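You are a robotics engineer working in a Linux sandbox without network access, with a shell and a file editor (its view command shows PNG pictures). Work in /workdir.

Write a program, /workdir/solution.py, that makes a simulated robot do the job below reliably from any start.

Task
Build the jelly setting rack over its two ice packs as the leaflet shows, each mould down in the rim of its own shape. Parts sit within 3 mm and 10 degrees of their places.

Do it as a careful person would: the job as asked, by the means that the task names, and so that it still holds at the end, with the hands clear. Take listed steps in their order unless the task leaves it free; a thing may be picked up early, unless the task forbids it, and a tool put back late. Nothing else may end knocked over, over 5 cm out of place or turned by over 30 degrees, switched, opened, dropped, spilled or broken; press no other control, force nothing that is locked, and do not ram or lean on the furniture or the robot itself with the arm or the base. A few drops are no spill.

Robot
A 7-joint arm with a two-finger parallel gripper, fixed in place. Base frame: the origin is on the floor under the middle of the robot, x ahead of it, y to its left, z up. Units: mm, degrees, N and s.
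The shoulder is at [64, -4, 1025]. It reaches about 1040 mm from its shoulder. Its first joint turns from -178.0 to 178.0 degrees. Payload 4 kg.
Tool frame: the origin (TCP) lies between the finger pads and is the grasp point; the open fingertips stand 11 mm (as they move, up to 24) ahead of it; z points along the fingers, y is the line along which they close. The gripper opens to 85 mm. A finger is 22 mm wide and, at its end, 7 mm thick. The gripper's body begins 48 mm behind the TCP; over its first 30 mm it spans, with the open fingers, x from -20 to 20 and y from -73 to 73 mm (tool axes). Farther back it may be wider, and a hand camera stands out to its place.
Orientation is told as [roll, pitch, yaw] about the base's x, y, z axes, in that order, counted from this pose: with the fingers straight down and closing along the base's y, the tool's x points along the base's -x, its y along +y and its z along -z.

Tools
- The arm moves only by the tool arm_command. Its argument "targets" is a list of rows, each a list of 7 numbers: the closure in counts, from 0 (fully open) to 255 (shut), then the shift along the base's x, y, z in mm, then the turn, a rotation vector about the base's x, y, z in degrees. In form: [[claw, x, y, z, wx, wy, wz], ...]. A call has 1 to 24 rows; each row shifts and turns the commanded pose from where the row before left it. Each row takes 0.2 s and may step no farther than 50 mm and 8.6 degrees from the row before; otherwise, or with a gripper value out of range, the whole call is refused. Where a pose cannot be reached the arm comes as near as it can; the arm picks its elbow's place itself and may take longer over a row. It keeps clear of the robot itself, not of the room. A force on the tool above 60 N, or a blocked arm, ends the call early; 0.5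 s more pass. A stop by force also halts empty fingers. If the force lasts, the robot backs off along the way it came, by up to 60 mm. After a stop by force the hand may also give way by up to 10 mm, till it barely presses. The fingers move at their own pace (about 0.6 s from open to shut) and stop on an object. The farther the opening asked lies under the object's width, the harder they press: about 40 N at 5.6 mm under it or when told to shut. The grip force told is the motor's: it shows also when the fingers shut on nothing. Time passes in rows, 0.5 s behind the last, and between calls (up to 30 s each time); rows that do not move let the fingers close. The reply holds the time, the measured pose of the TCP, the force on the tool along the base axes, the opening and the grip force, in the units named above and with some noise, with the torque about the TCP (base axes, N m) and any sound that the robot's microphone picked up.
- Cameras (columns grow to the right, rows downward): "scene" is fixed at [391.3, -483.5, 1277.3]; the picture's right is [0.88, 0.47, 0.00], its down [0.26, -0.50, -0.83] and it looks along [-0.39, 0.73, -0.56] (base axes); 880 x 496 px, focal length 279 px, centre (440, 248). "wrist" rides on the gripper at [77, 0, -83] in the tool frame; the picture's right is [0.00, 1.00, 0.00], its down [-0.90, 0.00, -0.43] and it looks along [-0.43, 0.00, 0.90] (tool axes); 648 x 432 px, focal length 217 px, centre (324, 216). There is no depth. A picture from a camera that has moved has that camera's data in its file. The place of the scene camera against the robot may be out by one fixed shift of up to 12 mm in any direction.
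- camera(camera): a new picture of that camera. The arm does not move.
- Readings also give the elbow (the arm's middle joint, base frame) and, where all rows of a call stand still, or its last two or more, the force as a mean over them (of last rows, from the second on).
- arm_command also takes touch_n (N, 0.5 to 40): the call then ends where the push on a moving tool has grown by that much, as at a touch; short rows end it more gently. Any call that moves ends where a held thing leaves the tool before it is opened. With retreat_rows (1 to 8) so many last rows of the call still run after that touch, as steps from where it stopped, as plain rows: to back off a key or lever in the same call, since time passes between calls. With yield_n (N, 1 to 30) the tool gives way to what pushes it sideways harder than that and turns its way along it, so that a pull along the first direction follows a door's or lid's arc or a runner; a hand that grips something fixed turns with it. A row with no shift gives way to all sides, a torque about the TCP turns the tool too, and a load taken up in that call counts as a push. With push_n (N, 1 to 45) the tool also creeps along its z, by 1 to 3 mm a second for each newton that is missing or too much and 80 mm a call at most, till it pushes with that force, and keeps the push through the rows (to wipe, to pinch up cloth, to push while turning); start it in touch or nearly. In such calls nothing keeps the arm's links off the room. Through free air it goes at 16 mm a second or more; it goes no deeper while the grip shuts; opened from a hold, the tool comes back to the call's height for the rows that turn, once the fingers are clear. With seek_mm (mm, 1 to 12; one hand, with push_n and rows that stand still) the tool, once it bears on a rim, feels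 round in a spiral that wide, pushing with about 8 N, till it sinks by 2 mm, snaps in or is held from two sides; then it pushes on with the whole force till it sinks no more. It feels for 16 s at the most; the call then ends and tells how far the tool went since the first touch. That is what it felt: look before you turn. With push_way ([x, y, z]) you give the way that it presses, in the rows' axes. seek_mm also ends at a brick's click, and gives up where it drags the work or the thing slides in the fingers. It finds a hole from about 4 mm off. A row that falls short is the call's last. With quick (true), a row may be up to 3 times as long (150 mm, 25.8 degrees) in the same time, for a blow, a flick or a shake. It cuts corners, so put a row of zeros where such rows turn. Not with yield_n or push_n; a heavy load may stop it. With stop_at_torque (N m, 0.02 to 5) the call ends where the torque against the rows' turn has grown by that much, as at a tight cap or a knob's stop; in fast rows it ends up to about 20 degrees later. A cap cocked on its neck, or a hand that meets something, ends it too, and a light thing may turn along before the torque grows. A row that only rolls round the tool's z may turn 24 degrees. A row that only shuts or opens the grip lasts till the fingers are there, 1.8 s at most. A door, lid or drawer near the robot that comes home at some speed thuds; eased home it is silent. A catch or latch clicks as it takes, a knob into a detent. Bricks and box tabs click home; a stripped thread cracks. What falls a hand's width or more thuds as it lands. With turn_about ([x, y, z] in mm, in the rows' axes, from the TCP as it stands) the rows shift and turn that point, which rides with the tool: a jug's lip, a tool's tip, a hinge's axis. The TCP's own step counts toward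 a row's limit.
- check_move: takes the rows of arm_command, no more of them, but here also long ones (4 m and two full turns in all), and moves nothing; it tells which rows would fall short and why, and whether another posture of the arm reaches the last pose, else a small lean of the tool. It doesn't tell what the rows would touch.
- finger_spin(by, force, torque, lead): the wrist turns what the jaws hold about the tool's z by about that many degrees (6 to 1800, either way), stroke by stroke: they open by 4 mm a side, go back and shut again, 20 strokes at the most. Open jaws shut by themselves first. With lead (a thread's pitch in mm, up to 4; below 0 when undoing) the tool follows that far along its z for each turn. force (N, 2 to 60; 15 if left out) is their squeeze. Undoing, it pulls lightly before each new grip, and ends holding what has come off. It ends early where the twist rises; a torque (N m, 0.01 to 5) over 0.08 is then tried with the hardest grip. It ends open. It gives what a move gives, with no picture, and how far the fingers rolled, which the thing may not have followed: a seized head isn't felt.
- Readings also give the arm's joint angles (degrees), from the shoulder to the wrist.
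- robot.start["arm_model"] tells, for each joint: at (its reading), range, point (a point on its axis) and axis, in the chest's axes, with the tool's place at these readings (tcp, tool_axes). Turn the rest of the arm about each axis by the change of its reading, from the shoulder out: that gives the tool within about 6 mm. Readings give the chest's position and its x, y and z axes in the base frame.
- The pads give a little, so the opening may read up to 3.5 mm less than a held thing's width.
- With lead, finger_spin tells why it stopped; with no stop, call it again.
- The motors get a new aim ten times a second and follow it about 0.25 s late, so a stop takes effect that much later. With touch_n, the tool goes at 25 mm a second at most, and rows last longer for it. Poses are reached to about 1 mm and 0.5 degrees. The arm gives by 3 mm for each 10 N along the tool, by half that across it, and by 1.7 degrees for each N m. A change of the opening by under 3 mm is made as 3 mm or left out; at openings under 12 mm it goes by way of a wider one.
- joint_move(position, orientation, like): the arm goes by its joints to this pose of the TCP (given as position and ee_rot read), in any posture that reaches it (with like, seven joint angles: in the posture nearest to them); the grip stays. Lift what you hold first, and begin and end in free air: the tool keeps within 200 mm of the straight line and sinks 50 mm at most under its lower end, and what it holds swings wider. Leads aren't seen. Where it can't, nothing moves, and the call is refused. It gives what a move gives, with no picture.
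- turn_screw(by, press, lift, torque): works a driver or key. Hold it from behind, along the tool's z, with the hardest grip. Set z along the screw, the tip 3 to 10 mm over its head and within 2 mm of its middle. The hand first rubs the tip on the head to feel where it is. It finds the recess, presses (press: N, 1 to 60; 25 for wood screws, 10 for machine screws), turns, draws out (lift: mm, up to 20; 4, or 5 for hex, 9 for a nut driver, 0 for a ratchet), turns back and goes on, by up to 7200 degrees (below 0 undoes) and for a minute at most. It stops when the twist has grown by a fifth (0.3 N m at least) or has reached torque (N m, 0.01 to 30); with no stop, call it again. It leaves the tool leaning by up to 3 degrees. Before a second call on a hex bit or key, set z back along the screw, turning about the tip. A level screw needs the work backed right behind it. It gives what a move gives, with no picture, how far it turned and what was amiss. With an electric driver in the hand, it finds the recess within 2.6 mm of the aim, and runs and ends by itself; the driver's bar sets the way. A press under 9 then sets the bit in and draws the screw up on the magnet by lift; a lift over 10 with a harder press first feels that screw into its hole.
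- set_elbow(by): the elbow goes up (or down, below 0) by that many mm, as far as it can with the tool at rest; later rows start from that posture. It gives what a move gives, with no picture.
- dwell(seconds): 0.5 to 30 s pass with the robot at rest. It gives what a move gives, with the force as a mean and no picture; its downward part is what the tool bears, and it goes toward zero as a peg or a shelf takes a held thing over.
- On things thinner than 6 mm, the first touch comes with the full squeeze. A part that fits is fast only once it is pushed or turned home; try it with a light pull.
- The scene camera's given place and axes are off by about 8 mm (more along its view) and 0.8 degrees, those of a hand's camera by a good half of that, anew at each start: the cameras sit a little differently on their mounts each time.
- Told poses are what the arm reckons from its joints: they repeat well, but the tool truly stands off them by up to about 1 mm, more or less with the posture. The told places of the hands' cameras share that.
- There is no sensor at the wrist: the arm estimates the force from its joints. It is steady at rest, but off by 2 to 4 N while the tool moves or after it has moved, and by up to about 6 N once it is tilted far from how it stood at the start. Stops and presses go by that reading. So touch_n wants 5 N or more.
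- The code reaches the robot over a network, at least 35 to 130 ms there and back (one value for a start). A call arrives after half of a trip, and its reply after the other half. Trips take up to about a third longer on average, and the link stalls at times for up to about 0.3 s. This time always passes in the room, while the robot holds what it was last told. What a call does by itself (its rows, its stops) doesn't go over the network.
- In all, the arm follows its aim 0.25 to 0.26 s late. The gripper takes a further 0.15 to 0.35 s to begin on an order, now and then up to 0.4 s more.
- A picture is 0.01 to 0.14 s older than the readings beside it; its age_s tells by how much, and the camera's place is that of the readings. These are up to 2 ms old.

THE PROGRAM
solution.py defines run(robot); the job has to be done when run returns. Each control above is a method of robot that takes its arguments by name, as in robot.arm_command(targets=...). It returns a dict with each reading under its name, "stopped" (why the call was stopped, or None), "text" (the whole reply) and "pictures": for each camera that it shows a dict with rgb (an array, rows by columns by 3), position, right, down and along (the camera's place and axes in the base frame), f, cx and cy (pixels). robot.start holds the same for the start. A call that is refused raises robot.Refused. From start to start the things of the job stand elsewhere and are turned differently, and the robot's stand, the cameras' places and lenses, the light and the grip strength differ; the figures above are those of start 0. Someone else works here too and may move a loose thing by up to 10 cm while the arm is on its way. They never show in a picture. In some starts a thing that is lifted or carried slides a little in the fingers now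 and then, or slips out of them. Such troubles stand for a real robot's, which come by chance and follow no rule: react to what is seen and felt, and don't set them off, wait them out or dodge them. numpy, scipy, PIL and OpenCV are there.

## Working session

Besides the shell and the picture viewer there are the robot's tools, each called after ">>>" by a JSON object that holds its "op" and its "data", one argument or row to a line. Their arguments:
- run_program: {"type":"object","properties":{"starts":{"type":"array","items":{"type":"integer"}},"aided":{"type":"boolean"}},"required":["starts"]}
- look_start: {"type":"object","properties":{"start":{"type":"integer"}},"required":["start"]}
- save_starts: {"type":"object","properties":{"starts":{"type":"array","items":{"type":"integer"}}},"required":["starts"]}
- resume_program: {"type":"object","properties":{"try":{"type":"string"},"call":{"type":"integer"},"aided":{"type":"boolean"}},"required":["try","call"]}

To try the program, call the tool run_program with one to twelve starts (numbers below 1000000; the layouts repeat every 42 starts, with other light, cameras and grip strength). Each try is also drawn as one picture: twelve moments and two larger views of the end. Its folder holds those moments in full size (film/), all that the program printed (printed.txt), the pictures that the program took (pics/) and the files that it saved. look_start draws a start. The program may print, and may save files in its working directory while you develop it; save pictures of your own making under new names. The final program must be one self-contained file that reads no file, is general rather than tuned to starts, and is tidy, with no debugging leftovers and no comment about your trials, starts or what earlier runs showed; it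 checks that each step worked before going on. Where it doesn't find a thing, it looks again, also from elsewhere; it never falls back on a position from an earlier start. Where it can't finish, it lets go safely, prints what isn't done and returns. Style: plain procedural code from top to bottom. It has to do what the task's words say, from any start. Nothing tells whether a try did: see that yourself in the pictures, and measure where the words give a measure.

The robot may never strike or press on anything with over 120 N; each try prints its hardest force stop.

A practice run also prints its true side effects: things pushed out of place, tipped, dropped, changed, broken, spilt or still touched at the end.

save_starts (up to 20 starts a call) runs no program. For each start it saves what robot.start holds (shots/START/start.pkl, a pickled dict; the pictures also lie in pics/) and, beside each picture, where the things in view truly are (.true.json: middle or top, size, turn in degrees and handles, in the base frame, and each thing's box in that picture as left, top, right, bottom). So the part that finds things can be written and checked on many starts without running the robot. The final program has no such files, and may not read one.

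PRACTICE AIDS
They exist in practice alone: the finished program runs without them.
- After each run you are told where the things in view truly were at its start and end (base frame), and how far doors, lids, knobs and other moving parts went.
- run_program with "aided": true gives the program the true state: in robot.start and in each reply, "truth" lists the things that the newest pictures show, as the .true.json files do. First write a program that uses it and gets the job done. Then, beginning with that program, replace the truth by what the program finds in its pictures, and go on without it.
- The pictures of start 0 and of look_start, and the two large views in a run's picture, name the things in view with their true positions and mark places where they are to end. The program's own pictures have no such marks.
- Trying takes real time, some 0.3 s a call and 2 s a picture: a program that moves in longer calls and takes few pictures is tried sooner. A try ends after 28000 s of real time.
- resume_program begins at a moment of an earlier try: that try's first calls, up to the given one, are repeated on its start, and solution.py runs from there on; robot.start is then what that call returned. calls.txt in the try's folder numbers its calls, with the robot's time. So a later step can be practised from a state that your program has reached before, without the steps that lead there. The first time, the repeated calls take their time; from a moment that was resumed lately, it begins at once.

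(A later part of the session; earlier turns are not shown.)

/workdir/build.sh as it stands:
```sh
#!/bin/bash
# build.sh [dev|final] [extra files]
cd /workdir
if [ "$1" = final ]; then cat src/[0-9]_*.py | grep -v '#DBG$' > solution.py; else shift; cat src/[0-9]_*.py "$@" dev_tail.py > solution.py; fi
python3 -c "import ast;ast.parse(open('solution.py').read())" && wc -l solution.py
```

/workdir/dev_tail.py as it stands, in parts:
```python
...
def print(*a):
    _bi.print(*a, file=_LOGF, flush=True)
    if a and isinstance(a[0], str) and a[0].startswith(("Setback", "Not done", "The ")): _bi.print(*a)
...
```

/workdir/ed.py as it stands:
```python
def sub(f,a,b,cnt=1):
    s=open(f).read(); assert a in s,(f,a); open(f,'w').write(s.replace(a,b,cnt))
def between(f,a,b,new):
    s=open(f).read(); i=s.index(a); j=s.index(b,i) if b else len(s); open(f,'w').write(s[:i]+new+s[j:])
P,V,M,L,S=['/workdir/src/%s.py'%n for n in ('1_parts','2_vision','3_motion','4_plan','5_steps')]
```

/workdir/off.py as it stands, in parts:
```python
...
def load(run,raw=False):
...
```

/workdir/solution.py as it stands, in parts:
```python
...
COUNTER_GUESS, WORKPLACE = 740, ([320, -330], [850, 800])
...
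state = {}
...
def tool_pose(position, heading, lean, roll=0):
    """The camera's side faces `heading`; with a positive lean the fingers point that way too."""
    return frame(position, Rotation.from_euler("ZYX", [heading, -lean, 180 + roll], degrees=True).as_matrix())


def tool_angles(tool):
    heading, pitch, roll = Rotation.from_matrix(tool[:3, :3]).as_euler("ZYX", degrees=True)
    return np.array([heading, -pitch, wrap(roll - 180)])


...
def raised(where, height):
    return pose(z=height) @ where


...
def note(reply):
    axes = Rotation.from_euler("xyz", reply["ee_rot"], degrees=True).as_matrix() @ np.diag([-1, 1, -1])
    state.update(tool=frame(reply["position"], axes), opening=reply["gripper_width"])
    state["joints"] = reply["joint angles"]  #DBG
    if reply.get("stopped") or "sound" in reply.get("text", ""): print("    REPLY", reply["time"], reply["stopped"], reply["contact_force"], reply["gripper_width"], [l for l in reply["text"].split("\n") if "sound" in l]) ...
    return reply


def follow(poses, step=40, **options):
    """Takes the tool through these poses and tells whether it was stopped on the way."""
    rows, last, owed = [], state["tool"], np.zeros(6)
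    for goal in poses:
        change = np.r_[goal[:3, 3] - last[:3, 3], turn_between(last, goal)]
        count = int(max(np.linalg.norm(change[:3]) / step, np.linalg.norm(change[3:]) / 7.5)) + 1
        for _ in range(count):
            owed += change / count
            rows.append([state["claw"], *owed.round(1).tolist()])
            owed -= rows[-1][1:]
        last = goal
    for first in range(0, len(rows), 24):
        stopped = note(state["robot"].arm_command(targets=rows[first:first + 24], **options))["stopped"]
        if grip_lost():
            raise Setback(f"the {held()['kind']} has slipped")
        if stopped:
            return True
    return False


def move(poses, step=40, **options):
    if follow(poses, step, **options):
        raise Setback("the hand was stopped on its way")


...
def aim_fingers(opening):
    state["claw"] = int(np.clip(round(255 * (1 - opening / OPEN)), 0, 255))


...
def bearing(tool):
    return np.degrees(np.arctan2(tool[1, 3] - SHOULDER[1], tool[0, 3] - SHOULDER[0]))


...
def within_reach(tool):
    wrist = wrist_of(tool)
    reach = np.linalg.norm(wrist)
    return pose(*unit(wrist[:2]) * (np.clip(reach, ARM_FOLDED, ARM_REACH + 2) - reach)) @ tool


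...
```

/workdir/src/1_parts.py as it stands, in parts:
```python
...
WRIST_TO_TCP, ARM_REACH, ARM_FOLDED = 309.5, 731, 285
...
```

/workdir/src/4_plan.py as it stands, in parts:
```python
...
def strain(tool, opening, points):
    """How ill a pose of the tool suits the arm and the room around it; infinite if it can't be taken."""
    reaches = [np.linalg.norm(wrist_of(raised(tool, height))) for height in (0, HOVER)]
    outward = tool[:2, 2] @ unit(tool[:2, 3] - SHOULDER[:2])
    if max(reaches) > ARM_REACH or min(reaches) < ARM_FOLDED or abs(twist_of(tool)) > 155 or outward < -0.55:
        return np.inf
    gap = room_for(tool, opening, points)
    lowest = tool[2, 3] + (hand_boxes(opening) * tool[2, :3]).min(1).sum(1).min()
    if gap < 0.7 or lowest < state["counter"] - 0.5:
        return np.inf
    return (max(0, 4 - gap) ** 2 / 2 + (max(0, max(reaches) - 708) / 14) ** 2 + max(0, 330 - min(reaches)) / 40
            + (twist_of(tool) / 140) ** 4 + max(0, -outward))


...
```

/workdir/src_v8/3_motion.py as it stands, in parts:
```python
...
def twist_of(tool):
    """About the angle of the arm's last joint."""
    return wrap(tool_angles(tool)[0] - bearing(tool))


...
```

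```bash
cd /workdir; ./lg.sh 031_start65 031_start218 031_start219 031_start228 | grep -v AIM; for s in 65 218 219 228; do echo == $s; awk '/^STEP/{k=$2} /plan |gripped|lowered|CHECK/{ if (k=="white"||k=="teal"||k=="leaf") print}' runs/031_start$s/log.txt | cut -c1-120; done
```

```text
== 031_start65
  PULL 0 (567.1 638.2 743.2 y88.1 t0.0)
  CHECK post [-0.4 1.5 3.4] turn 0.0 tilt 3.3 q 0.79 61
  PULL 90 (722.9 633.1 743.2 y88.2 t0.0)
  PULL 0 (637.4 637.7 743.2 y84.7 t0.0)
  The rack is built.
  real seconds 1008.3315992355347 cpu 63.083291395 sim None
== 031_start218
  PULL 0 (587.2 610.5 743.4 y87.2 t0.0)
  lowered left -2.4 [ 0.3 0.1 -2.4] [ 0.4 
  CHECK post [0.1 1.1 2.2] turn 0.0 tilt 1.7 q 0.77 62
  PULL 105 (742.7 602.9 743.4 y87.2 t0.0)
  PULL 0 (649.1 609.6 743.4 y86.9 t0.0)
  The rack is built.
  real seconds 1004.4910933971405 cpu 66.916699131 sim None
== 031_start219
  PULL 0 (567.5 581.8 743.2 y87.4 t0.0)
  lowered left -2.6 [-0.4 0.8 -2.6] [-0. -
  nearby post (557.7 211.2 753.2 y-0.1 t0.0) -> (560.8 212.8 753.2 y0.0 t0.0) q 0.56
  PULL 0 (723.2 574.9 743.2 y87.5 t0.0)
  The rack is built.
  real seconds 981.0691602230072 cpu 64.590598983 sim None
== 031_start228
  PULL 0 (542.1 523.1 743.6 y89.0 t0.0)
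  PULL 0 (698.0 520.3 743.6 y89.0 t0.0)
  gripped left 1.6 width 39.1
  The rack is built.
  real seconds 968.784049987793 cpu 63.641819017 sim None
== 65
  plan white deck cost 6.3 width 8.0 slack 14.0
    gripped left -0.3 width 8.0
    lowered left -0.0 [-0.2 -0.2 -0. ] [-0.3  0.2  0.1]
  CHECK white deck [-1.1  0.7  0.9] turn 0.5 tilt 0.3 q 0.70 19
  plan leaf cost 19.2 width 32.2 slack 14.0
    gripped left 0.1 width 31.7
    lowered left -1.2 [ 0.2 -0.2 -1.2] [-0.1  0.   0.2]
  CHECK leaf [-0.3 -0.   1. ] turn 2.5 tilt 0.0 q 0.95 31
  plan leaf cost 7.1 width 56.6 slack 14.0
    gripped left 0.3 width 56.3
    lowered left -0.3 [ 0.2 -0.1 -0.3] [0.3 0.  0. ]
  CHECK leaf [ 0.3 -1.1  0.2] turn 1.0 tilt 0.0 q 0.95 35
  plan teal deck cost 7.0 width 8.0 slack 14.0
    gripped left -0.8 width 8.0
    lowered left -0.3 [-0.1 -0.4 -0.3] [-0.4  0.  -0. ]
  CHECK teal deck [-0.2  0.7  0.8] turn 0.3 tilt 0.2 q 0.82 70
== 218
  plan white deck cost 6.2 width 8.0 slack 14.0
    gripped left -0.8 width 8.0
    lowered left -0.8 [-0.3  0.7 -0.8] [-0.4 -0.4  0.2]
  CHECK white deck [0.6 1.  0.2] turn 0.3 tilt 0.0 q 0.65 19
  plan leaf cost 11.4 width 56.6 slack 14.0
    gripped left 0.3 width 56.3
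    lowered left -2.0 [-0.2  0.1 -2. ] [-0.3 -0.1  0.2]
  CHECK leaf [ 0.7  0.5 -0.5] turn -1.0 tilt 0.0 q 0.95 31
  plan leaf cost 6.6 width 56.6 slack 14.0
    gripped left 0.2 width 56.3
    lowered left -1.8 [ 0.9 -0.  -1.8] [-0.  -0.2 -0.1]
  CHECK leaf [-0.5 -0.3 -0.8] turn -1.7 tilt 0.0 q 0.95 35
  plan teal deck cost 6.9 width 8.0 slack 14.0
    gripped left -0.3 width 8.0
    lowered left -0.9 [-0.3  0.3 -0.9] [-0.4  0.3 -0.1]
  CHECK teal deck [-0.8  0.8  0.6] turn 0.2 tilt 0.4 q 0.70 69
== 219
  plan white deck cost 5.9 width 8.0 slack 14.0
    gripped left -1.2 width 8.0
    lowered left -0.9 [-0.3  0.2 -0.9] [-0.2  0.2  0.2]
  CHECK white deck [-0.1  0.8  0.1] turn -0.2 tilt 0.3 q 0.61 19
  plan leaf cost 11.7 width 56.6 slack 14.0
    gripped left 0.4 width 56.5
    lowered left -1.1 [-0.5  0.4 -1.1] [ 0.2 -0.1 -0. ]
  CHECK leaf [-0.5  1.2 -0.1] turn 0.0 tilt 0.0 q 0.95 31
  plan leaf cost 6.6 width 56.6 slack 14.0
    gripped left -0.6 width 56.5
    lowered left -1.9 [-0.4  0.4 -1.9] [ 0.2 -0.  -0.3]
  CHECK leaf [ 0.5 -0.1 -0.3] turn 1.1 tilt 0.0 q 0.95 35
  plan teal deck cost 10.4 width 8.0 slack 14.0
    gripped left -0.2 width 8.0
    lowered left -1.4 [-0.5  0.8 -1.4] [-0.4  0.4 -0. ]
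  CHECK teal deck [0.1 0.2 0.5] turn 0.1 tilt 0.3 q 0.76 66
== 228
  plan white deck cost 5.5 width 8.0 slack 14.0
    gripped left -0.8 width 7.9
    lowered left -1.1 [ 0.5 -0.1 -1.1] [-0.4  0.1 -0.2]
  CHECK white deck [-0.7 -0.6  0.4] turn 0.2 tilt 0.1 q 0.70 19
  plan leaf cost 10.9 width 56.6 slack 14.0
    gripped left -0.3 width 56.4
    lowered left -1.6 [-0.4  0.4 -1.6] [-0.   0.3 -0.1]
  CHECK leaf [-0.9 -0.3 -0.1] turn -0.4 tilt 0.0 q 0.95 31
  plan leaf cost 6.2 width 56.6 slack 14.0
    gripped left 0.9 width 56.4
    lowered left -0.9 [ 0.2  0.1 -0.9] [-0.2 -0.  -0.2]
  CHECK leaf [ 0.4 -0.6 -0.6] turn -0.4 tilt 0.0 q 0.95 35
  plan teal deck cost 7.0 width 8.0 slack 14.0
    gripped left -1.6 width 7.9
    lowered left -0.5 [ 0.2  0.  -0.5] [-0.1 -0.1 -0.3]
  CHECK teal deck [-0.5  0.4  0.2] turn 0.3 tilt 0.4 q 0.80 66
```

```bash
cd /workdir && cp -r src src_v9; (python3 t24.py far 5 70 > o1.txt &) ; python3 t24.py near 2 22 > o2.txt; python3 t24.py farlow 3 25 > o3.txt; sleep 20; wc -l o1.txt o2.txt o3.txt; grep -h inf o1.txt o2.txt o3.txt; echo; grep -hE " (9|1[0-9])\.[0-9]" o1.txt o2.txt o3.txt; echo; cat o2.txt | cut -c1-110
```

```text
  41 o1.txt
  22 o2.txt
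  25 o3.txt
  88 total

0 pan 763,321,-2 white 583,657 whit 2.3p0F leaf 9.1 teal 2.6p150F tria 10.4 8s
2 pan 763,266,16 white 556,623 whit 6.8p0E teal 6.5p165E tria 10.1 7s
7 pan 744,323,16 white 568,633 whit 6.0p0E leaf 4.4 teal 6.1p150E tria 10.0 7s
11 pan 750,256,12 white 593,582 whit 4.5p0F teal 9.6p0E tria 4.4 5s
17 pan 753,323,1 white 553,664 whit 2.0p0F leaf 6.7 teal 2.8p45F tria 10.0 4s
23 pan 750,316,16 white 583,649 whit 8.4p0F leaf 4.2 teal 10.1p135F tria 10.2 9s
31 pan 767,281,-13 white 613,612 whit 2.3p0F leaf 9.0 teal 1.9p165F 7s

0 pan 576,310,5 white 408,625 whit 0.5p0F teal 1.2p0F 5s
1 pan 597,307,-6 white 400,636 whit 0.5p0F teal 1.4p0F 4s
2 pan 572,285,11 white 394,569 whit 0.6p0F teal 0.8p0F 5s
3 pan 570,185,15 white 382,508 whit 0.7p0F teal 0.7p0F 5s
4 pan 597,176,-20 white 392,520 whit 0.4p0F teal 0.5p0F 5s
5 pan 591,202,-14 white 415,523 whit 0.5p0F teal 0.8p0F 5s
6 pan 556,278,10 white 382,591 whit 0.6p0F teal 0.8p0F 5s
7 pan 545,283,5 white 426,593 whit 0.5p0F teal 0.7p0F 5s
8 pan 567,355,-12 white 398,664 whit 0.5p0F teal 1.4p0F 4s
9 pan 581,293,15 white 444,603 whit 0.6p0F teal 1.4p0F 5s
10 pan 569,294,6 white 414,637 whit 0.5p0F teal 0.9p0F 5s
11 pan 579,208,-22 white 439,530 whit 0.4p0F teal 0.7p0F 5s
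12 pan 554,249,-16 white 392,581 whit 0.4p0F teal 0.5p0F 5s
13 pan 543,218,-10 white 418,548 whit 0.5p0F teal 0.6p0F 6s
14 pan 550,299,-13 white 391,592 whit 0.4p0F teal 0.8p0F 5s
15 pan 556,313,6 white 394,668 whit 0.6p0F teal 1.2p0F 5s
16 pan 577,184,15 white 408,481 whit 0.7p0F teal 0.8p0F 5s
17 pan 553,285,-12 white 429,622 whit 0.5p0F teal 1.8p0F 5s
18 pan 592,312,9 white 389,659 whit 0.6p0F teal 1.0p0F 4s
19 pan 580,173,-10 white 427,503 whit 0.5p0F teal 0.6p0F 5s
20 pan 598,296,-1 white 395,587 whit 0.5p0F teal 0.9p0F 4s
21 pan 536,202,-6 white 401,517 whit 0.5p0F teal 0.7p0F 5s
```

```bash
cd /workdir && python3 - <<'E'
from ed import *
sub(L,'''    return (max(0, 4 - gap) ** 2 / 2 + (max(0, max(reaches) - 708) / 14) ** 2 + max(0, 330 - min(reaches)) / 40
            + (twist_of(tool) / 140) ** 4 + max(0, -outward))''','''    stretch, fold = max(0, max(reaches) - ARM_REACH + 23), max(0, ARM_FOLDED + 45 - min(reaches))
    return max(0, 4 - gap) ** 2 / 2 + (stretch / 14) ** 2 + fold / 40 + (twist_of(tool) / 140) ** 4 + max(0, -outward)''')
E
sleep 120; wc -l o1.txt; grep -c inf o1.txt; printf '\nARM_REACH = 711\n' > force_c.py; ./build.sh dev force_c.py
```

```text
65 o1.txt
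0
1500 solution.py
```

>>> {"op": "run_program", "data": {
  "starts": [107,261,260,270],
  "aided": true
}}

```text
start 107: the program ran to its end; ended at 567 s after 324 calls; force stops 0; side effects: none; picture: runs/032_start107/film.png
truly, at the start (base frame, mm): ice pan middle [743.0, 312.0, 759.0], turned -80.0 degrees; flat ice pack middle [537.0, 406.0, 753.0], turned -95.0 degrees; flat ice pack middle [531.0, 330.0, 753.0], turned -95.0 degrees; mould deck middle [566.0, 638.0, 761.0], turned -92.0 degrees; deep heart mould middle [619.0, 66.0, 755.0], turned -88.0 degrees; deep heart mould middle [544.0, 63.0, 755.0], turned -88.0 degrees; deep star mould middle [551.0, -87.0, 755.0], turned -88.0 degrees; deep star mould middle [695.0, 69.0, 755.0], turned -88.0 degrees; deep leaf mould middle [699.0, -81.0, 755.0], turned -88.0 degrees; deep leaf mould middle [624.0, -84.0, 755.0], turned -88.0 degrees; mould deck middle [722.0, 633.0, 761.0], turned -92.0 degrees; deep square mould middle [771.0, -3.0, 755.0], turned -88.0 degrees; deep square mould middle [696.0, -6.0, 755.0], turned -88.0 degrees; deep triangle mould middle [551.0, -12.0, 755.0], turned -88.0 degrees; deep triangle mould middle [772.0, 72.0, 755.0], turned -88.0 degrees; deep hexagon mould middle [621.0, -9.0, 755.0], turned -88.0 degrees
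truly, at the end (base frame, mm): ice pan middle [743.0, 312.0, 759.0], turned -80.0 degrees; mould deck middle [742.0, 312.0, 786.0], turned -79.0 degrees; deep heart mould middle [619.0, 66.0, 755.0], turned -88.0 degrees; deep heart mould middle [544.0, 63.0, 755.0], turned -88.0 degrees; deep star mould middle [550.0, -83.0, 755.0], turned -88.0 degrees; deep star mould middle [781.0, 319.0, 783.0], turned -80.0 degrees; deep leaf mould middle [699.0, -81.0, 755.0], turned -88.0 degrees; deep leaf mould middle [624.0, -84.0, 755.0], turned -88.0 degrees; mould deck middle [722.0, 633.0, 761.0], turned -92.0 degrees; deep square mould middle [771.0, -3.0, 755.0], turned -88.0 degrees; deep square mould middle [696.0, -6.0, 755.0], turned -88.0 degrees; deep triangle mould middle [551.0, -12.0, 755.0], turned -88.0 degrees; deep triangle mould middle [772.0, 72.0, 755.0], turned -88.0 degrees; deep hexagon mould middle [621.0, -9.0, 755.0], turned -88.0 degrees; deep hexagon mould middle [774.0, -78.0, 755.0], turned -88.0 degrees; rack leg middle [506.0, 260.0, 778.0], turned -95.0 degrees
Setback: the arm fell short of its goal.
Setback: the arm fell short of its goal.
Setback: the arm fell short of its goal.
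Setback: the arm fell short of its goal.
Setback: the arm fell short of its goal.
Setback: the arm fell short of its goal.
Setback: the arm fell short of its goal.
Setback: the arm fell short of its goal.
Not done: the star could not be put in its place. Still to be set: teal deck, heart, star, leaf, square, triangle, hexagon, post.

start 261: the program ran to its end; ended at 732 s after 483 calls; force stops 0; side effects: none; picture: runs/032_start261/film.png
truly, at the start (base frame, mm): ice pan middle [730.0, 272.0, 759.0], turned -89.0 degrees; flat ice pack middle [553.0, 361.0, 753.0], turned -96.0 degrees; flat ice pack middle [545.0, 286.0, 753.0], turned -96.0 degrees; mould deck middle [568.0, 583.0, 761.0], turned -92.0 degrees; deep heart mould middle [620.0, 32.0, 755.0], turned -88.0 degrees; deep heart mould middle [545.0, 29.0, 755.0], turned -88.0 degrees; deep star mould middle [551.0, -121.0, 755.0], turned -88.0 degrees; deep star mould middle [695.0, 34.0, 755.0], turned -88.0 degrees; deep leaf mould middle [699.0, -116.0, 755.0], turned -88.0 degrees; deep leaf mould middle [624.0, -118.0, 755.0], turned -88.0 degrees; mould deck middle [724.0, 576.0, 761.0], turned -92.0 degrees; deep square mould middle [771.0, -38.0, 755.0], turned -88.0 degrees; deep square mould middle [696.0, -41.0, 755.0], turned -88.0 degrees; deep triangle mould middle [551.0, -46.0, 755.0], turned -88.0 degrees; deep triangle mould middle [773.0, 37.0, 755.0], turned -88.0 degrees; deep hexagon mould middle [621.0, -43.0, 755.0], turned -88.0 degrees
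truly, at the end (base frame, mm): ice pan middle [730.0, 272.0, 759.0], turned -89.0 degrees; mould deck middle [731.0, 272.0, 786.0], turned -89.0 degrees; deep heart mould middle [694.0, 214.0, 783.0], turned 91.0 degrees; deep star mould middle [695.0, 273.0, 783.0], turned -53.0 degrees; deep leaf mould middle [694.0, 330.0, 783.0], turned -89.0 degrees; mould deck middle [730.0, 272.0, 846.0], turned -89.0 degrees; deep square mould middle [694.0, 214.0, 843.0], turned -90.0 degrees; deep square mould middle [767.0, 329.0, 843.0], turned -89.0 degrees; deep triangle mould middle [696.0, 276.0, 843.0], turned -30.0 degrees; deep triangle mould middle [772.0, 272.0, 843.0], turned -88.0 degrees; deep hexagon mould middle [768.0, 215.0, 843.0], turned -90.0 degrees; deep hexagon mould middle [692.0, 330.0, 843.0], turned -89.0 degrees; rack leg middle [787.0, 175.0, 803.0], turned -95.0 degrees; rack leg middle [677.0, 173.0, 803.0], turned -95.0 degrees; rack leg middle [784.0, 371.0, 803.0], turned -95.0 degrees; rack leg middle [675.0, 369.0, 803.0], turned -86.0 degrees
Setback: the jaws missed the square.
The rack is built.

start 260: the program ran to its end; ended at 723 s after 483 calls; force stops 0; side effects: none; picture: runs/032_start260/film.png
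truly, at the start (base frame, mm): ice pan middle [712.0, 272.0, 759.0], turned -79.0 degrees; flat ice pack middle [516.0, 369.0, 753.0], turned -85.0 degrees; flat ice pack middle [522.0, 294.0, 753.0], turned -85.0 degrees; mould deck middle [587.0, 612.0, 761.0], turned -93.0 degrees; deep heart mould middle [623.0, 13.0, 755.0], turned -86.0 degrees; deep heart mould middle [548.0, 8.0, 755.0], turned -86.0 degrees; deep star mould middle [559.0, -142.0, 755.0], turned -86.0 degrees; deep star mould middle [699.0, 18.0, 755.0], turned -86.0 degrees; deep leaf mould middle [707.0, -132.0, 755.0], turned -86.0 degrees; deep leaf mould middle [632.0, -137.0, 755.0], turned -86.0 degrees; mould deck middle [743.0, 604.0, 761.0], turned -93.0 degrees; deep square mould middle [777.0, -52.0, 755.0], turned -86.0 degrees; deep square mould middle [702.0, -57.0, 755.0], turned -86.0 degrees; deep triangle mould middle [557.0, -66.0, 755.0], turned -86.0 degrees; deep triangle mould middle [776.0, 24.0, 755.0], turned -86.0 degrees; deep hexagon mould middle [627.0, -62.0, 755.0], turned -86.0 degrees
truly, at the end (base frame, mm): ice pan middle [712.0, 272.0, 759.0], turned -79.0 degrees; mould deck middle [712.0, 271.0, 786.0], turned -79.0 degrees; deep heart mould middle [686.0, 207.0, 783.0], turned 101.0 degrees; deep star mould middle [676.0, 263.0, 783.0], turned -115.0 degrees; deep leaf mould middle [664.0, 321.0, 783.0], turned -78.0 degrees; deep leaf mould middle [759.0, 222.0, 783.0], turned -79.0 degrees; mould deck middle [712.0, 271.0, 846.0], turned -80.0 degrees; deep square mould middle [738.0, 335.0, 843.0], turned -79.0 degrees; deep square mould middle [686.0, 207.0, 843.0], turned -80.0 degrees; deep triangle mould middle [678.0, 260.0, 843.0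], turned -140.0 degrees; deep triangle mould middle [752.0, 279.0, 843.0], turned -80.0 degrees; deep hexagon mould middle [665.0, 321.0, 843.0], turned -80.0 degrees; deep hexagon mould middle [758.0, 220.0, 843.0], turned -79.0 degrees; rack leg middle [747.0, 377.0, 803.0], turned -105.0 degrees; rack leg middle [676.0, 164.0, 803.0], turned -74.0 degrees; rack leg middle [784.0, 185.0, 803.0], turned -105.0 degrees
The rack is built.

start 270: the program ran to its end; ended at 716 s after 480 calls; force stops 0; side effects: none; picture: runs/032_start270/film.png
truly, at the start (base frame, mm): ice pan middle [749.0, 204.0, 759.0], turned -99.0 degrees; flat ice pack middle [559.0, 318.0, 753.0], turned -95.0 degrees; flat ice pack middle [552.0, 242.0, 753.0], turned -95.0 degrees; mould deck middle [541.0, 524.0, 761.0], turned -91.0 degrees; deep heart mould middle [633.0, -30.0, 755.0], turned -87.0 degrees; deep heart mould middle [558.0, -34.0, 755.0], turned -87.0 degrees; deep star mould middle [565.0, -184.0, 755.0], turned -87.0 degrees; deep star mould middle [708.0, -27.0, 755.0], turned -87.0 degrees; deep leaf mould middle [713.0, -177.0, 755.0], turned -87.0 degrees; deep leaf mould middle [638.0, -180.0, 755.0], turned -87.0 degrees; mould deck middle [697.0, 521.0, 761.0], turned -91.0 degrees; deep square mould middle [784.0, -98.0, 755.0], turned -87.0 degrees; deep square mould middle [710.0, -102.0, 755.0], turned -87.0 degrees; deep triangle mould middle [564.0, -108.0, 755.0], turned -87.0 degrees; deep triangle mould middle [785.0, -23.0, 755.0], turned -87.0 degrees; deep hexagon mould middle [635.0, -105.0, 755.0], turned -87.0 degrees
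truly, at the end (base frame, mm): ice pan middle [749.0, 204.0, 759.0], turned -99.0 degrees; mould deck middle [749.0, 204.0, 786.0], turned -99.0 degrees; deep heart mould middle [703.0, 152.0, 783.0], turned 81.0 degrees; deep star mould middle [714.0, 210.0, 783.0], turned -63.0 degrees; deep leaf mould middle [722.0, 266.0, 783.0], turned -99.0 degrees; mould deck middle [748.0, 204.0, 846.0], turned -99.0 degrees; deep square mould middle [795.0, 255.0, 843.0], turned -100.0 degrees; deep square mould middle [702.0, 152.0, 843.0], turned -99.0 degrees; deep triangle mould middle [714.0, 213.0, 843.0], turned -40.0 degrees; deep triangle mould middle [789.0, 197.0, 843.0], turned -100.0 degrees; deep hexagon mould middle [775.0, 140.0, 843.0], turned -99.0 degrees; deep hexagon mould middle [721.0, 267.0, 843.0], turned -99.0 degrees; rack leg middle [787.0, 99.0, 803.0], turned -104.0 degrees; rack leg middle [678.0, 116.0, 803.0], turned -104.0 degrees; rack leg middle [819.0, 291.0, 803.0], turned -104.0 degrees; rack leg middle [710.0, 309.0, 803.0], turned -104.0 degrees
The rack is built.
```

```bash
cd /workdir && ./lg.sh 032_start107 032_start261 032_start260 032_start270 | grep -v AIM; awk '/STEP star/{n++} n>=2' runs/032_start107/log.txt | cut -c1-200 | head -50; echo; grep -B12 -A8 "jaws missed" runs/032_start261/log.txt | cut -c1-200
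```

```text
== 032_start107
  PULL 0 (565.5 638.4 743.4 y88.2 t0.0)
  Setback: the arm fell short of its goal.
  fallen star (548.9 -85.6 743.3 y2.7 t0.0) 0.96
  fallen star (547.4 -87.3 747.8 y2.5 t0.0) 0.62
  SEARCH star (549.1 -85.6 743.7 y2.7 t0.0) q 0.96
  Setback: the arm fell short of its goal.
  fallen star (549.0 -84.4 743.6 y2.4 t0.0) 0.96
  fallen star (548.6 -82.1 747.0 y2.6 t2.3) 0.55
  SEARCH star (549.1 -84.5 742.8 y2.4 t0.0) q 0.96
  Setback: the arm fell short of its goal.
  fallen star (549.0 -84.1 743.3 y2.6 t0.0) 0.96
  fallen star (547.7 -85.8 747.9 y1.8 t0.0) 0.62
  SEARCH star (548.8 -84.0 743.3 y2.6 t0.0) q 0.96
  Setback: the arm fell short of its goal.
  fallen star (548.9 -84.2 743.2 y2.7 t0.0) 0.97
  fallen star (547.4 -86.1 748.2 y2.3 t0.0) 0.62
  SEARCH star (548.9 -84.2 743.0 y2.7 t0.0) q 0.97
  Setback: the arm fell short of its goal.
  fallen star (549.1 -83.0 743.5 y3.0 t0.0) 0.97
  fallen star (549.0 -85.0 745.8 y1.8 t3.6) 0.74
  SEARCH star (549.1 -82.9 743.2 y3.0 t0.0) q 0.97
  Setback: the arm fell short of its goal.
  fallen star (549.3 -82.3 743.1 y2.5 t0.0) 0.97
  fallen star (549.5 -84.3 745.4 y1.1 t4.1) 0.74
  SEARCH star (549.1 -81.9 743.2 y2.6 t0.0) q 0.97
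  Setback: the arm fell short of its goal.
  fallen star (548.8 -81.7 743.3 y2.8 t0.3) 0.97
  fallen star (548.6 -81.9 743.6 y2.8 t0.6) 0.96
  SEARCH star (548.9 -81.5 743.4 y2.8 t0.0) q 0.97
  Setback: the arm fell short of its goal.
  Not done: the star could not be put in its place. Still to be set: teal deck, heart, star, leaf, square, triangle, hexagon, post.
  real seconds 872.0342469215393 cpu 52.64164523 sim None
== 032_start261
  PULL 0 (567.8 582.3 743.5 y87.5 t0.0)
  PULL 90 (723.5 575.7 743.5 y87.6 t0.0)
  PULL 0 (644.8 582.1 743.5 y88.6 t0.0)
  Setback: the jaws missed the square.
  fallen square (749.9 39.8 743.5 y85.8 t0.0) 0.97
  fallen square (749.9 39.8 743.5 y85.8 t0.0) 0.96
  fallen square (749.3 -26.7 794.0 y91.2 t8.1) 0.41
  SEARCH square (750.1 39.9 742.9 y85.7 t0.0) q 0.97
  The rack is built.
  real seconds 1218.6361553668976 cpu 67.444838166 sim None
== 032_start260
  PULL 0 (587.2 611.7 743.1 y87.1 t0.0)
  CHECK post [-0.9 1.9 2.1] turn 0.0 tilt 2.6 q 0.82 61
  PULL 105 (742.7 603.9 743.1 y87.2 t0.0)
  PULL 0 (650.3 611.0 743.1 y86.0 t0.0)
  nearby hexagon (626.8 -61.1 743.1 y3.8 t0.0) -> (625.9 -14.0 743.1 y9.9 t0.0) q 0.94
  The rack is built.
  real seconds 1207.751039981842 cpu 64.59134765 sim None
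== 032_start270
  PULL 0 (539.9 522.8 743.4 y89.0 t0.0)
  held white deck firm [0.0 0.0 -0.3 | -0.1 0.1 0.1] q 0.59 slid [0.0 0.0 -0.3 | -0.1 0.1 0.1] q 0.59 18 || mould deck [0.1 0.6 0.4] yaw 0 tilt 0 mine 0.1 18
  CHECK post [-2.3 2.6 3.5] turn 0.0 tilt 2.2 q 0.78 61
  PULL 0 (695.6 520.1 743.4 y89.0 t0.0)
  The rack is built.
  real seconds 1204.2741630077362 cpu 62.967870761 sim None
STEP star (705.7 305.8 771.4 y-169.5 t0.0)
  plan star cost 0.5 width 44.5 slack 14.0
    travel [547.3 -88.7 817.1] [20. 10.  0.] reach 460 miss 0.6 [22.9, 49.4, 60.2, 105.5, 116.7, -56.2, -93.5]
    refit star (548.7 -86.3 743.4 y2.2 t0.0) -> (549.2 -86.7 743.5 y2.2 t0.0) q 0.92 [25]
    refit heart (545.3 63.6 743.4 y2.1 t0.0) -> (545.9 63.4 743.4 y2.2 t0.0) q 0.76 [25]
    refit leaf (623.6 -83.4 743.4 y122.2 t0.0) -> (624.1 -83.7 743.5 y122.3 t0.0) q 0.95 [25]
    refit triangle (545.7 -11.4 743.4 y2.1 t0.0) -> (546.1 -11.6 743.3 y2.3 t0.0) q 0.95 [25]
    refit hexagon (620.6 -8.5 743.4 y2.3 t0.0) -> (621.2 -8.8 743.5 y2.3 t0.0) q 0.95 [25]
    gripped left -0.4 width 44.4
    travel [703.3 304.4 822.1] [-7. 10.  0.] reach 674 miss 45.9 [51.4, 80.8, 101.0, 58.4, 90.8, -94.0, -175.4]
Setback: the arm fell short of its goal.
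    travel [547.6 -88.7 817.1] [20. 10.  0.] reach 461 miss 0.5 [29.9, 78.8, 98.5, 105.4, 93.1, -96.7, -83.7]
    REPLY 215.9 stopped in row 20: the force on the tool changed by as much as was asked; the commanded pose now lies on the row's line, as far along as the tool got [0.0, -0.1, 2.1] 44.4 []
    travel [482.1  12.1 847.6] [-35.  18.   0.] reach 369 miss 0.9 [58.4, 83.6, 113.1, 123.4, 98.5, -90.4, -147.3]
    travel [ 452.6 -155.6  847.6] [15. 18.  0.] reach 369 miss 0.9 [19.8, 70.0, 100.2, 123.3, 96.5, -96.2, -61.0]
    fallen star (548.9 -85.6 743.3 y2.7 t0.0) 0.96
    fallen star (547.4 -87.3 747.8 y2.5 t0.0) 0.62
    travel [481.7  12.5 850.6] [-35.  18.   0.] reach 370 miss 0.9 [58.6, 83.8, 113.4, 123.0, 99.0, -90.5, -147.9]
    travel [ 452.3 -155.1  850.6] [15. 18.  0.] reach 370 miss 0.6 [20.2, 69.3, 100.3, 123.1, 97.2, -95.7, -61.6]
  SEARCH star (549.1 -85.6 743.7 y2.7 t0.0) q 0.96
STEP star (705.7 305.8 771.4 y-169.5 t0.0)
  plan star cost 0.5 width 44.5 slack 14.0
    travel [547.8 -87.9 817.4] [21. 10. -0.] reach 461 miss 1.1 [30.3, 77.0, 96.6, 105.4, 94.3, -94.0, -83.6]
    refit star (549.1 -85.6 743.7 y2.7 t0.0) -> (549.1 -85.8 743.7 y2.7 t0.0) q 0.94 [30]
    refit heart (545.3 63.6 743.4 y2.1 t0.0) -> (545.8 63.2 743.3 y2.3 t0.0) q 0.80 [30]
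    refit leaf (623.6 -83.4 743.4 y122.2 t0.0) -> (624.1 -83.9 743.5 y122.3 t0.0) q 0.95 [30]
    refit triangle (545.7 -11.4 743.4 y2.1 t0.0) -> (546.1 -11.8 743.3 y2.4 t0.0) q 0.95 [30]
    refit hexagon (620.6 -8.5 743.4 y2.3 t0.0) -> (621.1 -9.0 743.5 y2.3 t0.0) q 0.95 [30]
    gripped left -0.5 width 44.4
    travel [703.8 304.3 821.7] [-7. 10.  0.] reach 675 miss 47.0 [51.4, 80.0, 99.3, 58.4, 92.6, -92.7, -175.3]
Setback: the arm fell short of its goal.
    travel [547.8 -87.2 817. ] [21. 10.  0.] reach 460 miss 0.9 [30.6, 76.5, 96.0, 105.8, 94.5, -93.2, -83.4]
    REPLY 265.1 stopped in row 20: the force on the tool changed by as much as was asked; the commanded pose now lies on the row's line, as far along as the tool got [1.2, -0.2, 2.6] 44.4 []
    travel [481.6  13.5 847.6] [-35.  18.   0.] reach 369 miss 0.7 [59.6, 81.1, 110.5, 123.6, 99.2, -86.6, -147.7]
    travel [ 452.6 -154.2  847.6] [15. 18.  0.] reach 369 miss 0.5 [20.7, 67.6, 98.2, 123.7, 97.2, -92.6, -60.9]
    fallen star (549.0 -84.4 743.6 y2.4 t0.0) 0.96
    fallen star (548.6 -82.1 747.0 y2.6 t2.3) 0.55
    travel [481.6  13.6 850.8] [-35.  18.   0.] reach 370 miss 1.4 [59.7, 81.1, 111.2, 122.8, 100.1, -87.2, -148.6]
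    travel [ 452.6 -154.1  850.8] [15. 18.  0.] reach 370 miss 0.6 [20.5, 66.6, 98.1, 123.6, 98.0, -92.4, -60.9]
  SEARCH star (549.1 -84.5 742.8 y2.4 t0.0) q 0.96
STEP star (705.7 305.8 771.4 y-169.5 t0.0)
  plan star cost 0.5 width 44.5 slack 14.0
    travel [547.8 -86.9 816.5] [20. 10. -0.] reach 460 miss 0.7 [30.7, 74.9, 94.1, 105.6, 95.6, -90.9, -84.6]
    refit star (549.1 -84.5 742.8 y2.4 t0.0) -> (549.0 -84.3 743.1 y2.4 t0.0) q 0.95 [35]
    refit heart (545.3 63.6 743.4 y2.1 t0.0) -> (545.7 63.5 743.4 y2.3 t0.0) q 0.87 [35]
    refit leaf (623.6 -83.4 743.4 y122.2 t0.0) -> (624.1 -83.6 743.6 y122.3 t0.0) q 0.95 [35]
    refit triangle (545.7 -11.4 743.4 y2.1 t0.0) -> (546.1 -11.6 743.3 y2.4 t0.0) q 0.95 [35]
    refit hexagon (620.6 -8.5 743.4 y2.3 t0.0) -> (621.1 -8.7 743.5 y2.3 t0.0) q 0.95 [35]
    gripped left 0.3 width 44.0
    travel [703.  304.4 822.6] [-7. 10.  0.] reach 674 miss 46.6 [51.3, 81.3, 101.5, 58.3, 91.0, -94.1, -175.5]

    refit teal deck (730.3 272.7 828.5 y90.6 t0.0) -> (730.3 272.5 828.3 y90.6 t0.1) q 0.83 [83]
    AIM [-0.2  -0.04]
    lowered left -0.0 [-0.  -0.2 -0. ] [-0.1 -0.3 -0.1]
    travel [691.2 249.6 915.2] [ 1. 10.  0.] reach 657 miss 0.5 [12.2, 53.0, -28.7, 53.2, 29.0, 70.0, -36.2]
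    refit teal deck (730.3 272.5 828.5 y90.6 t0.0) -> (730.1 272.5 828.4 y90.6 t0.1) q 0.85 [84, 85]
  CHECK hexagon [ 0.4  0.1 -0.3] turn 0.7 tilt 0.0 q 0.95 84
STEP square (766.5 330.8 831.5 y-89.4 t0.0)
  plan square cost 1.0 width 37.8 slack 14.0
    travel [689.6 -40.6 819.2] [ 2. 25.  0.] reach 506 miss 1.0 [-20.2, 46.2, -24.4, 93.9, 40.9, 21.7, -27.3]
    refit square (695.9 -40.4 743.5 y1.9 t0.0) -> (695.9 -40.5 743.6 y2.0 t0.0) q 0.95 [86]
    refit square (770.9 -37.8 743.5 y2.1 t0.0) -> (770.8 -37.8 743.5 y2.0 t0.0) q 0.95 [86]
    gripped left -0.5 width 0.0
Setback: the jaws missed the square.
    travel [618.4  49.8 847.8] [-29.  18.   0.] reach 498 miss 0.7 [3.8, 38.2, -11.1, 95.8, 31.1, 36.4, -63.8]
    travel [ 607.5 -120.1  847.8] [21. 18.  0.] reach 498 miss 1.0 [-45.6, 46.6, -44.9, 94.8, 34.2, 37.4, 11.0]
    fallen square (749.9 39.8 743.5 y85.8 t0.0) 0.97
    fallen square (749.9 39.8 743.5 y85.8 t0.0) 0.96
    fallen square (749.3 -26.7 794.0 y91.2 t8.1) 0.41
    travel [662.  120.  867.9] [-22.  18.   0.] reach 553 miss 0.5 [6.8, 42.7, -17.1, 83.0, 32.6, 45.8, -60.8]
    travel [671.8 -50.  850.8] [28. 18.  0.] reach 549 miss 1.6 [-34.5, 51.6, -45.4, 83.5, 35.2, 43.7, 11.7]
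  SEARCH square (750.1 39.9 742.9 y85.7 t0.0) q 0.97
```

```bash
cd /workdir && grep -E "STEP|travel|plan " runs/032_start107/log.txt | cut -c1-150 | sed -n 1,45p; python3 - <<'E'
import glob,re,numpy as np
np.set_printoptions(suppress=True,linewidth=200,precision=0)
J=[];W=[]
for d in sorted(glob.glob('/workdir/runs/0[123]*/log.txt')):
    if '032_start107' in d: continue
    j=[eval(l[l.rindex('['):]) for l in open(d) if l.strip().startswith('travel') and l.rstrip().endswith(']')]
    if j:
        j=np.array(j); J.append(j)
        if j[:,5].min()<8 or abs(j[:,2]).max()>75: W.append((d.split('/')[-2],j[:,5].min(),abs(j[:,2]).max(),abs(j[:,4]).max(),abs(j[:,6]).max()))
A=np.vstack(J); print(len(J),len(A)); print(np.percentile(A,[0,0.1,1,50,99,99.9,100],axis=0))
for w in W: print(w)
E
python3 -c "
import pickle
s=pickle.load(open('/workdir/shots/0/start.pkl','rb'))
for j in s['arm_model']['joints'] if isinstance(s['arm_model'],dict) and 'joints' in s['arm_model'] else s['arm_model']: print(j)"
```

```text
    travel [457.9 -89.2 897.1] [-70.   8.   0.] reach 426 miss 0.9 [-8.5, 21.6, -1.3, 111.1, 10.8, 44.1, -70.0]
    travel [ 605.3 -110.   882.2] [ 0. 25.  0.] reach 450 miss 1.1 [-32.7, 33.1, -26.0, 105.3, 24.0, 21.3, -7.4]
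    travel [455.   23.9 892.8] [75. 12.  0.] reach 417 miss 0.9 [-48.2, 37.8, -63.6, 111.0, 29.8, 48.8, 47.0]
    travel [594.  195.2 885.7] [-35.  20.   0.] reach 537 miss 0.8 [27.1, 37.9, -4.3, 87.2, 27.8, 49.7, -82.7]
    travel [499.4 257.  900.6] [115.   5.   0.] reach 540 miss 0.7 [-4.0, 48.8, -59.4, 84.9, 38.8, 68.6, 55.3]
    travel [592.  392.5 880.6] [15. 28.  0.] reach 544 miss 1.0 [35.7, 41.9, -10.7, 85.2, 37.2, 33.3, -55.3]
    travel [409.4 604.9 894.9] [-20.  10.   0.] reach 713 miss 0.8 [62.3, 63.9, -9.1, 28.4, 18.2, 87.3, -86.9]
    travel [622.6 589.9 882.2] [60. 25.  0.] reach 702 miss 0.3 [36.5, 67.0, -31.1, 32.9, 25.0, 59.8, 8.2]
STEP pack (734.7 354.0 745.4 y100.2 t0.0)
  plan pack cost 2.8 width 50.0 slack 6.0
    travel [527.1 331.4 812.8] [-5. 15.  0.] reach 521 miss 0.8 [38.9, 43.7, -3.4, 90.3, 21.7, 37.7, -62.0]
    travel [730.5 353.3 804.9] [10. 15.  0.] reach 685 miss 0.4 [25.9, 65.8, -12.1, 42.7, 18.5, 58.5, -27.3]
    travel [745.9 274.3 823.3] [10. 15.  1.] reach 666 miss 0.2 [17.4, 61.3, -14.7, 50.0, 18.7, 55.6, -21.2]
STEP pack (749.4 271.3 745.4 y100.2 t0.0)
  plan pack cost 2.4 width 50.0 slack 6.0
    travel [534.4 406.8 812.2] [-4. 10.  0.] reach 595 miss 0.9 [40.2, 51.4, -7.6, 72.3, 17.1, 51.3, -59.4]
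    travel [747.1 270.9 803.9] [10. 10. -0.] reach 691 miss 0.2 [18.7, 67.0, -13.1, 39.2, 16.0, 65.4, -18.4]
    travel [761.  191.8 823.1] [10. 10. -0.] reach 680 miss 0.5 [10.8, 63.3, -15.3, 44.6, 16.9, 63.5, -12.8]
STEP white deck (741.9 312.8 768.4 y100.2 t0.0)
  plan white deck cost 7.5 width 56.0 slack 14.0
    travel [554.8 638.8 817.4] [-2. 50.  0.] reach 696 miss 1.5 [74.7, 75.5, 24.1, 37.7, 29.6, 55.5, -87.8]
    travel [582.8 375.6 871.1] [10. 50. -0.] reach 445 miss 1.3 [83.6, 54.0, 55.9, 108.7, 46.5, -10.0, -96.7]
    travel [732.  310.  832.7] [10. 50. -0.] reach 514 miss 1.2 [61.2, 62.5, 52.5, 94.0, 52.3, -19.0, -96.8]
    travel [746.3 230.8 852.1] [11. 50.  0.] reach 490 miss 1.0 [55.0, 60.3, 56.2, 98.9, 52.1, -29.2, -90.4]
STEP star (778.7 318.8 771.4 y10.5 t0.0)
  plan star cost 0.7 width 44.5 slack 14.0
    travel [688.8  66.1 818. ] [20. 20.  0.] reach 537 miss 0.5 [33.3, 56.3, 56.3, 88.8, 108.4, -53.3, -113.4]
    travel [775.2 314.9 823.6] [29. 20.  0.] reach 680 miss 1.1 [40.3, 70.6, 58.6, 46.5, 115.8, -64.7, -150.0]
    travel [737.6 384.9 855.7] [29. 20. -0.] reach 684 miss 0.9 [47.2, 68.9, 61.2, 44.8, 117.9, -67.6, -158.8]
STEP star (705.7 305.8 771.4 y-169.5 t0.0)
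  plan star cost 0.5 width 44.5 slack 14.0
    travel [547.3 -88.7 817.1] [20. 10.  0.] reach 460 miss 0.6 [22.9, 49.4, 60.2, 105.5, 116.7, -56.2, -93.5]
    travel [703.3 304.4 822.1] [-7. 10.  0.] reach 674 miss 45.9 [51.4, 80.8, 101.0, 58.4, 90.8, -94.0, -175.4]
    travel [547.6 -88.7 817.1] [20. 10.  0.] reach 461 miss 0.5 [29.9, 78.8, 98.5, 105.4, 93.1, -96.7, -83.7]
    travel [482.1  12.1 847.6] [-35.  18.   0.] reach 369 miss 0.9 [58.4, 83.6, 113.1, 123.4, 98.5, -90.4, -147.3]
    travel [ 452.6 -155.6  847.6] [15. 18.  0.] reach 369 miss 0.9 [19.8, 70.0, 100.2, 123.3, 96.5, -96.2, -61.0]
    travel [481.7  12.5 850.6] [-35.  18.   0.] reach 370 miss 0.9 [58.6, 83.8, 113.4, 123.0, 99.0, -90.5, -147.9]
    travel [ 452.3 -155.1  850.6] [15. 18.  0.] reach 370 miss 0.6 [20.2, 69.3, 100.3, 123.1, 97.2, -95.7, -61.6]
STEP star (705.7 305.8 771.4 y-169.5 t0.0)
  plan star cost 0.5 width 44.5 slack 14.0
    travel [547.8 -87.9 817.4] [21. 10. -0.] reach 461 miss 1.1 [30.3, 77.0, 96.6, 105.4, 94.3, -94.0, -83.6]
    travel [703.8 304.3 821.7] [-7. 10.  0.] reach 675 miss 47.0 [51.4, 80.0, 99.3, 58.4, 92.6, -92.7, -175.3]
    travel [547.8 -87.2 817. ] [21. 10.  0.] reach 460 miss 0.9 [30.6, 76.5, 96.0, 105.8, 94.5, -93.2, -83.4]
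    travel [481.6  13.5 847.6] [-35.  18.   0.] reach 369 miss 0.7 [59.6, 81.1, 110.5, 123.6, 99.2, -86.6, -147.7]
    travel [ 452.6 -154.2  847.6] [15. 18.  0.] reach 369 miss 0.5 [20.7, 67.6, 98.2, 123.7, 97.2, -92.6, -60.9]
127 10411
[[ -98.   12.  -84.    8.  -57.  -84. -136.]
 [ -90.   17.  -76.   20.  -22.    6. -113.]
 [ -51.   22.  -67.   23.  -11.   20. -103.]
 [  12.   49.  -21.   76.   21.   56.  -13.]
 [  63.   76.   23.  129.   49.   90.   75.]
 [  70.   83.   40.  138.   66.   91.   84.]
 [  89.   88.   53.  139.  123.   93.  100.]]
('013_start9', np.float64(6.1), np.float64(62.5), np.float64(38.3), np.float64(90.1))
('014_start18', np.float64(-31.3), np.float64(62.7), np.float64(57.2), np.float64(89.2))
('014_start19', np.float64(20.3), np.float64(77.2), np.float64(71.4), np.float64(113.5))
('015_start60', np.float64(6.5), np.float64(63.3), np.float64(37.6), np.float64(91.2))
('016_start51', np.float64(5.9), np.float64(63.3), np.float64(37.8), np.float64(89.5))
('017_start50', np.float64(21.3), np.float64(78.4), np.float64(58.1), np.float64(94.5))
('017_start54', np.float64(17.3), np.float64(77.5), np.float64(56.2), np.float64(112.0))
('017_start55', np.float64(18.4), np.float64(84.0), np.float64(66.7), np.float64(108.1))
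('019_start84', np.float64(7.4), np.float64(62.3), np.float64(38.3), np.float64(85.9))
('019_start90', np.float64(-19.7), np.float64(62.6), np.float64(37.9), np.float64(111.8))
('020_start93', np.float64(6.0), np.float64(62.5), np.float64(37.8), np.float64(94.8))
('021_start97', np.float64(-83.5), np.float64(63.7), np.float64(67.3), np.float64(86.1))
('023_start135', np.float64(5.7), np.float64(64.7), np.float64(38.1), np.float64(93.5))
('024_start144', np.float64(-18.4), np.float64(63.1), np.float64(38.8), np.float64(91.3))
('025_start144', np.float64(6.2), np.float64(62.7), np.float64(38.4), np.float64(90.4))
('027_start177', np.float64(4.9), np.float64(63.4), np.float64(38.5), np.float64(91.4))
('028_start177', np.float64(6.1), np.float64(63.1), np.float64(38.2), np.float64(92.7))
('028_start186', np.float64(5.9), np.float64(62.8), np.float64(37.8), np.float64(91.3))
('030_start211', np.float64(8.5), np.float64(75.2), np.float64(50.7), np.float64(101.7))
('030_start218', np.float64(5.0), np.float64(62.6), np.float64(123.4), np.float64(136.4))
('030_start228', np.float64(6.5), np.float64(62.8), np.float64(38.7), np.float64(89.9))
('030_start65', np.float64(7.2), np.float64(63.3), np.float64(59.8), np.float64(115.6))
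('031_start219', np.float64(6.1), np.float64(74.2), np.float64(38.2), np.float64(89.4))
('031_start228', np.float64(6.5), np.float64(63.6), np.float64(38.2), np.float64(86.1))
('031_start65', np.float64(5.7), np.float64(63.3), np.float64(38.1), np.float64(94.5))
('032_start260', np.float64(21.2), np.float64(76.7), np.float64(54.4), np.float64(91.2))
('032_start261', np.float64(6.2), np.float64(72.5), np.float64(51.5), np.float64(100.0))
('032_start270', np.float64(6.2), np.float64(62.7), np.float64(38.4), np.float64(89.9))
at
range
point
axis
slides
tcp
tool_axes
```

```bash
cd /workdir && awk '$2>185 && $2<216' runs/032_start107/calls.txt | tr '\n' ';' | sed 's/arm_command/A/g; s/camera/C/g'; echo; grep travel runs/030_start218/log.txt | awk -F'[][]' '{split($(NF-1),q,","); if (q[5]>70||q[5]<-70||q[6]<8) print NR, $0}' | cut -c1-140; grep -h travel runs/021_start97/log.txt runs/024_start144/log.txt | awk -F'[][]' '{split($(NF-1),q,","); if (q[5]>70||q[5]<-70||q[6]<0) print NR, $0}' | cut -c1-140
cat > exp1.py <<'E'

def run(robot):
    state.update(robot=robot, balance=np.ones(3, np.float32), mount=np.eye(4), counter=COUNTER_GUESS, things=[], claw=0)
    note(robot.start); aim_fingers(state["opening"])
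    print("start", state["tool"][:3, 3], tool_angles(state["tool"]).round(), state["joints"])
    high = within_reach(raised(state["tool"], 1040 - state["tool"][2, 3]))
    move([high]); print("high", state["tool"][:3, 3], state["joints"])
    for name, tool in (("same", high), ("ready", tool_pose([450, 0, 1000], 0, 10))):
        angles = Rotation.from_matrix(tool[:3, :3] @ np.diag([-1, 1, -1])).as_euler("xyz", degrees=True)
        try:
            r = note(robot.joint_move(position=tool[:3, 3].tolist(), orientation=angles.tolist(), like=[float(bearing(tool)), 15, 0, 90, 0, 70, float(twist_of(tool))]))
            print(name, r["text"])
        except robot.Refused as e:
            print(name, "refused", e)
E
cat src/[0-9]_*.py exp1.py | sed 's/^def sp.*//' > solution.py; echo 'def sp(w): return ""' >> solution.py
```

```text
108 185.2 s A;109 186.0 s A;110 186.1 s C;111 191.4 s A;112 192.2 s A;113 192.3 s C;114 193.4 s A;115 194.2 s A;116 195.0 s A;117 197.2 s A;118 198.8 s A;119 200.4 s A;120 205.3 s A;121 206.1 s A;122 206.9 s A;123 210.4 s A;124 211.4 s A;125 215.9 s A;
69     travel [551.1 331.3 898.1] [12. 45. -0.] reach 410 miss 0.9 [58.9, 33.2, 18.0, 114.3, 105.6, 15.4, -136.4]
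70     travel [700.5 270.9 892.8] [12. 46. -1.] reach 489 miss 1.1 [37.2, 40.7, 13.8, 98.6, 115.1, 5.2, -132.1]
71     travel [715.3 193.1 912. ] [12. 45. -0.] reach 476 miss 1.0 [20.7, 36.9, 2.6, 100.8, 123.4, 5.0, -129.4]
85     travel [582.5  53.6 828.3] [43. 65. -1.] reach 351 miss 0.4 [-4.9, 56.3, 25.4, 125.9, 65.1, -83.5, -9.9]
86     travel [536.8 106.1 859.6] [45. 64. -2.] reach 285 miss 1.1 [0.5, 50.3, 24.1, 137.9, 60.1, -83.1, -3.8]
169     travel [ 550.2 -108.5  818.1] [-27.  35.   0.] reach 337 miss 0.6 [-2.0, 34.5, 3.8, 127.9, -36.4, -18.4, 15.1]
```

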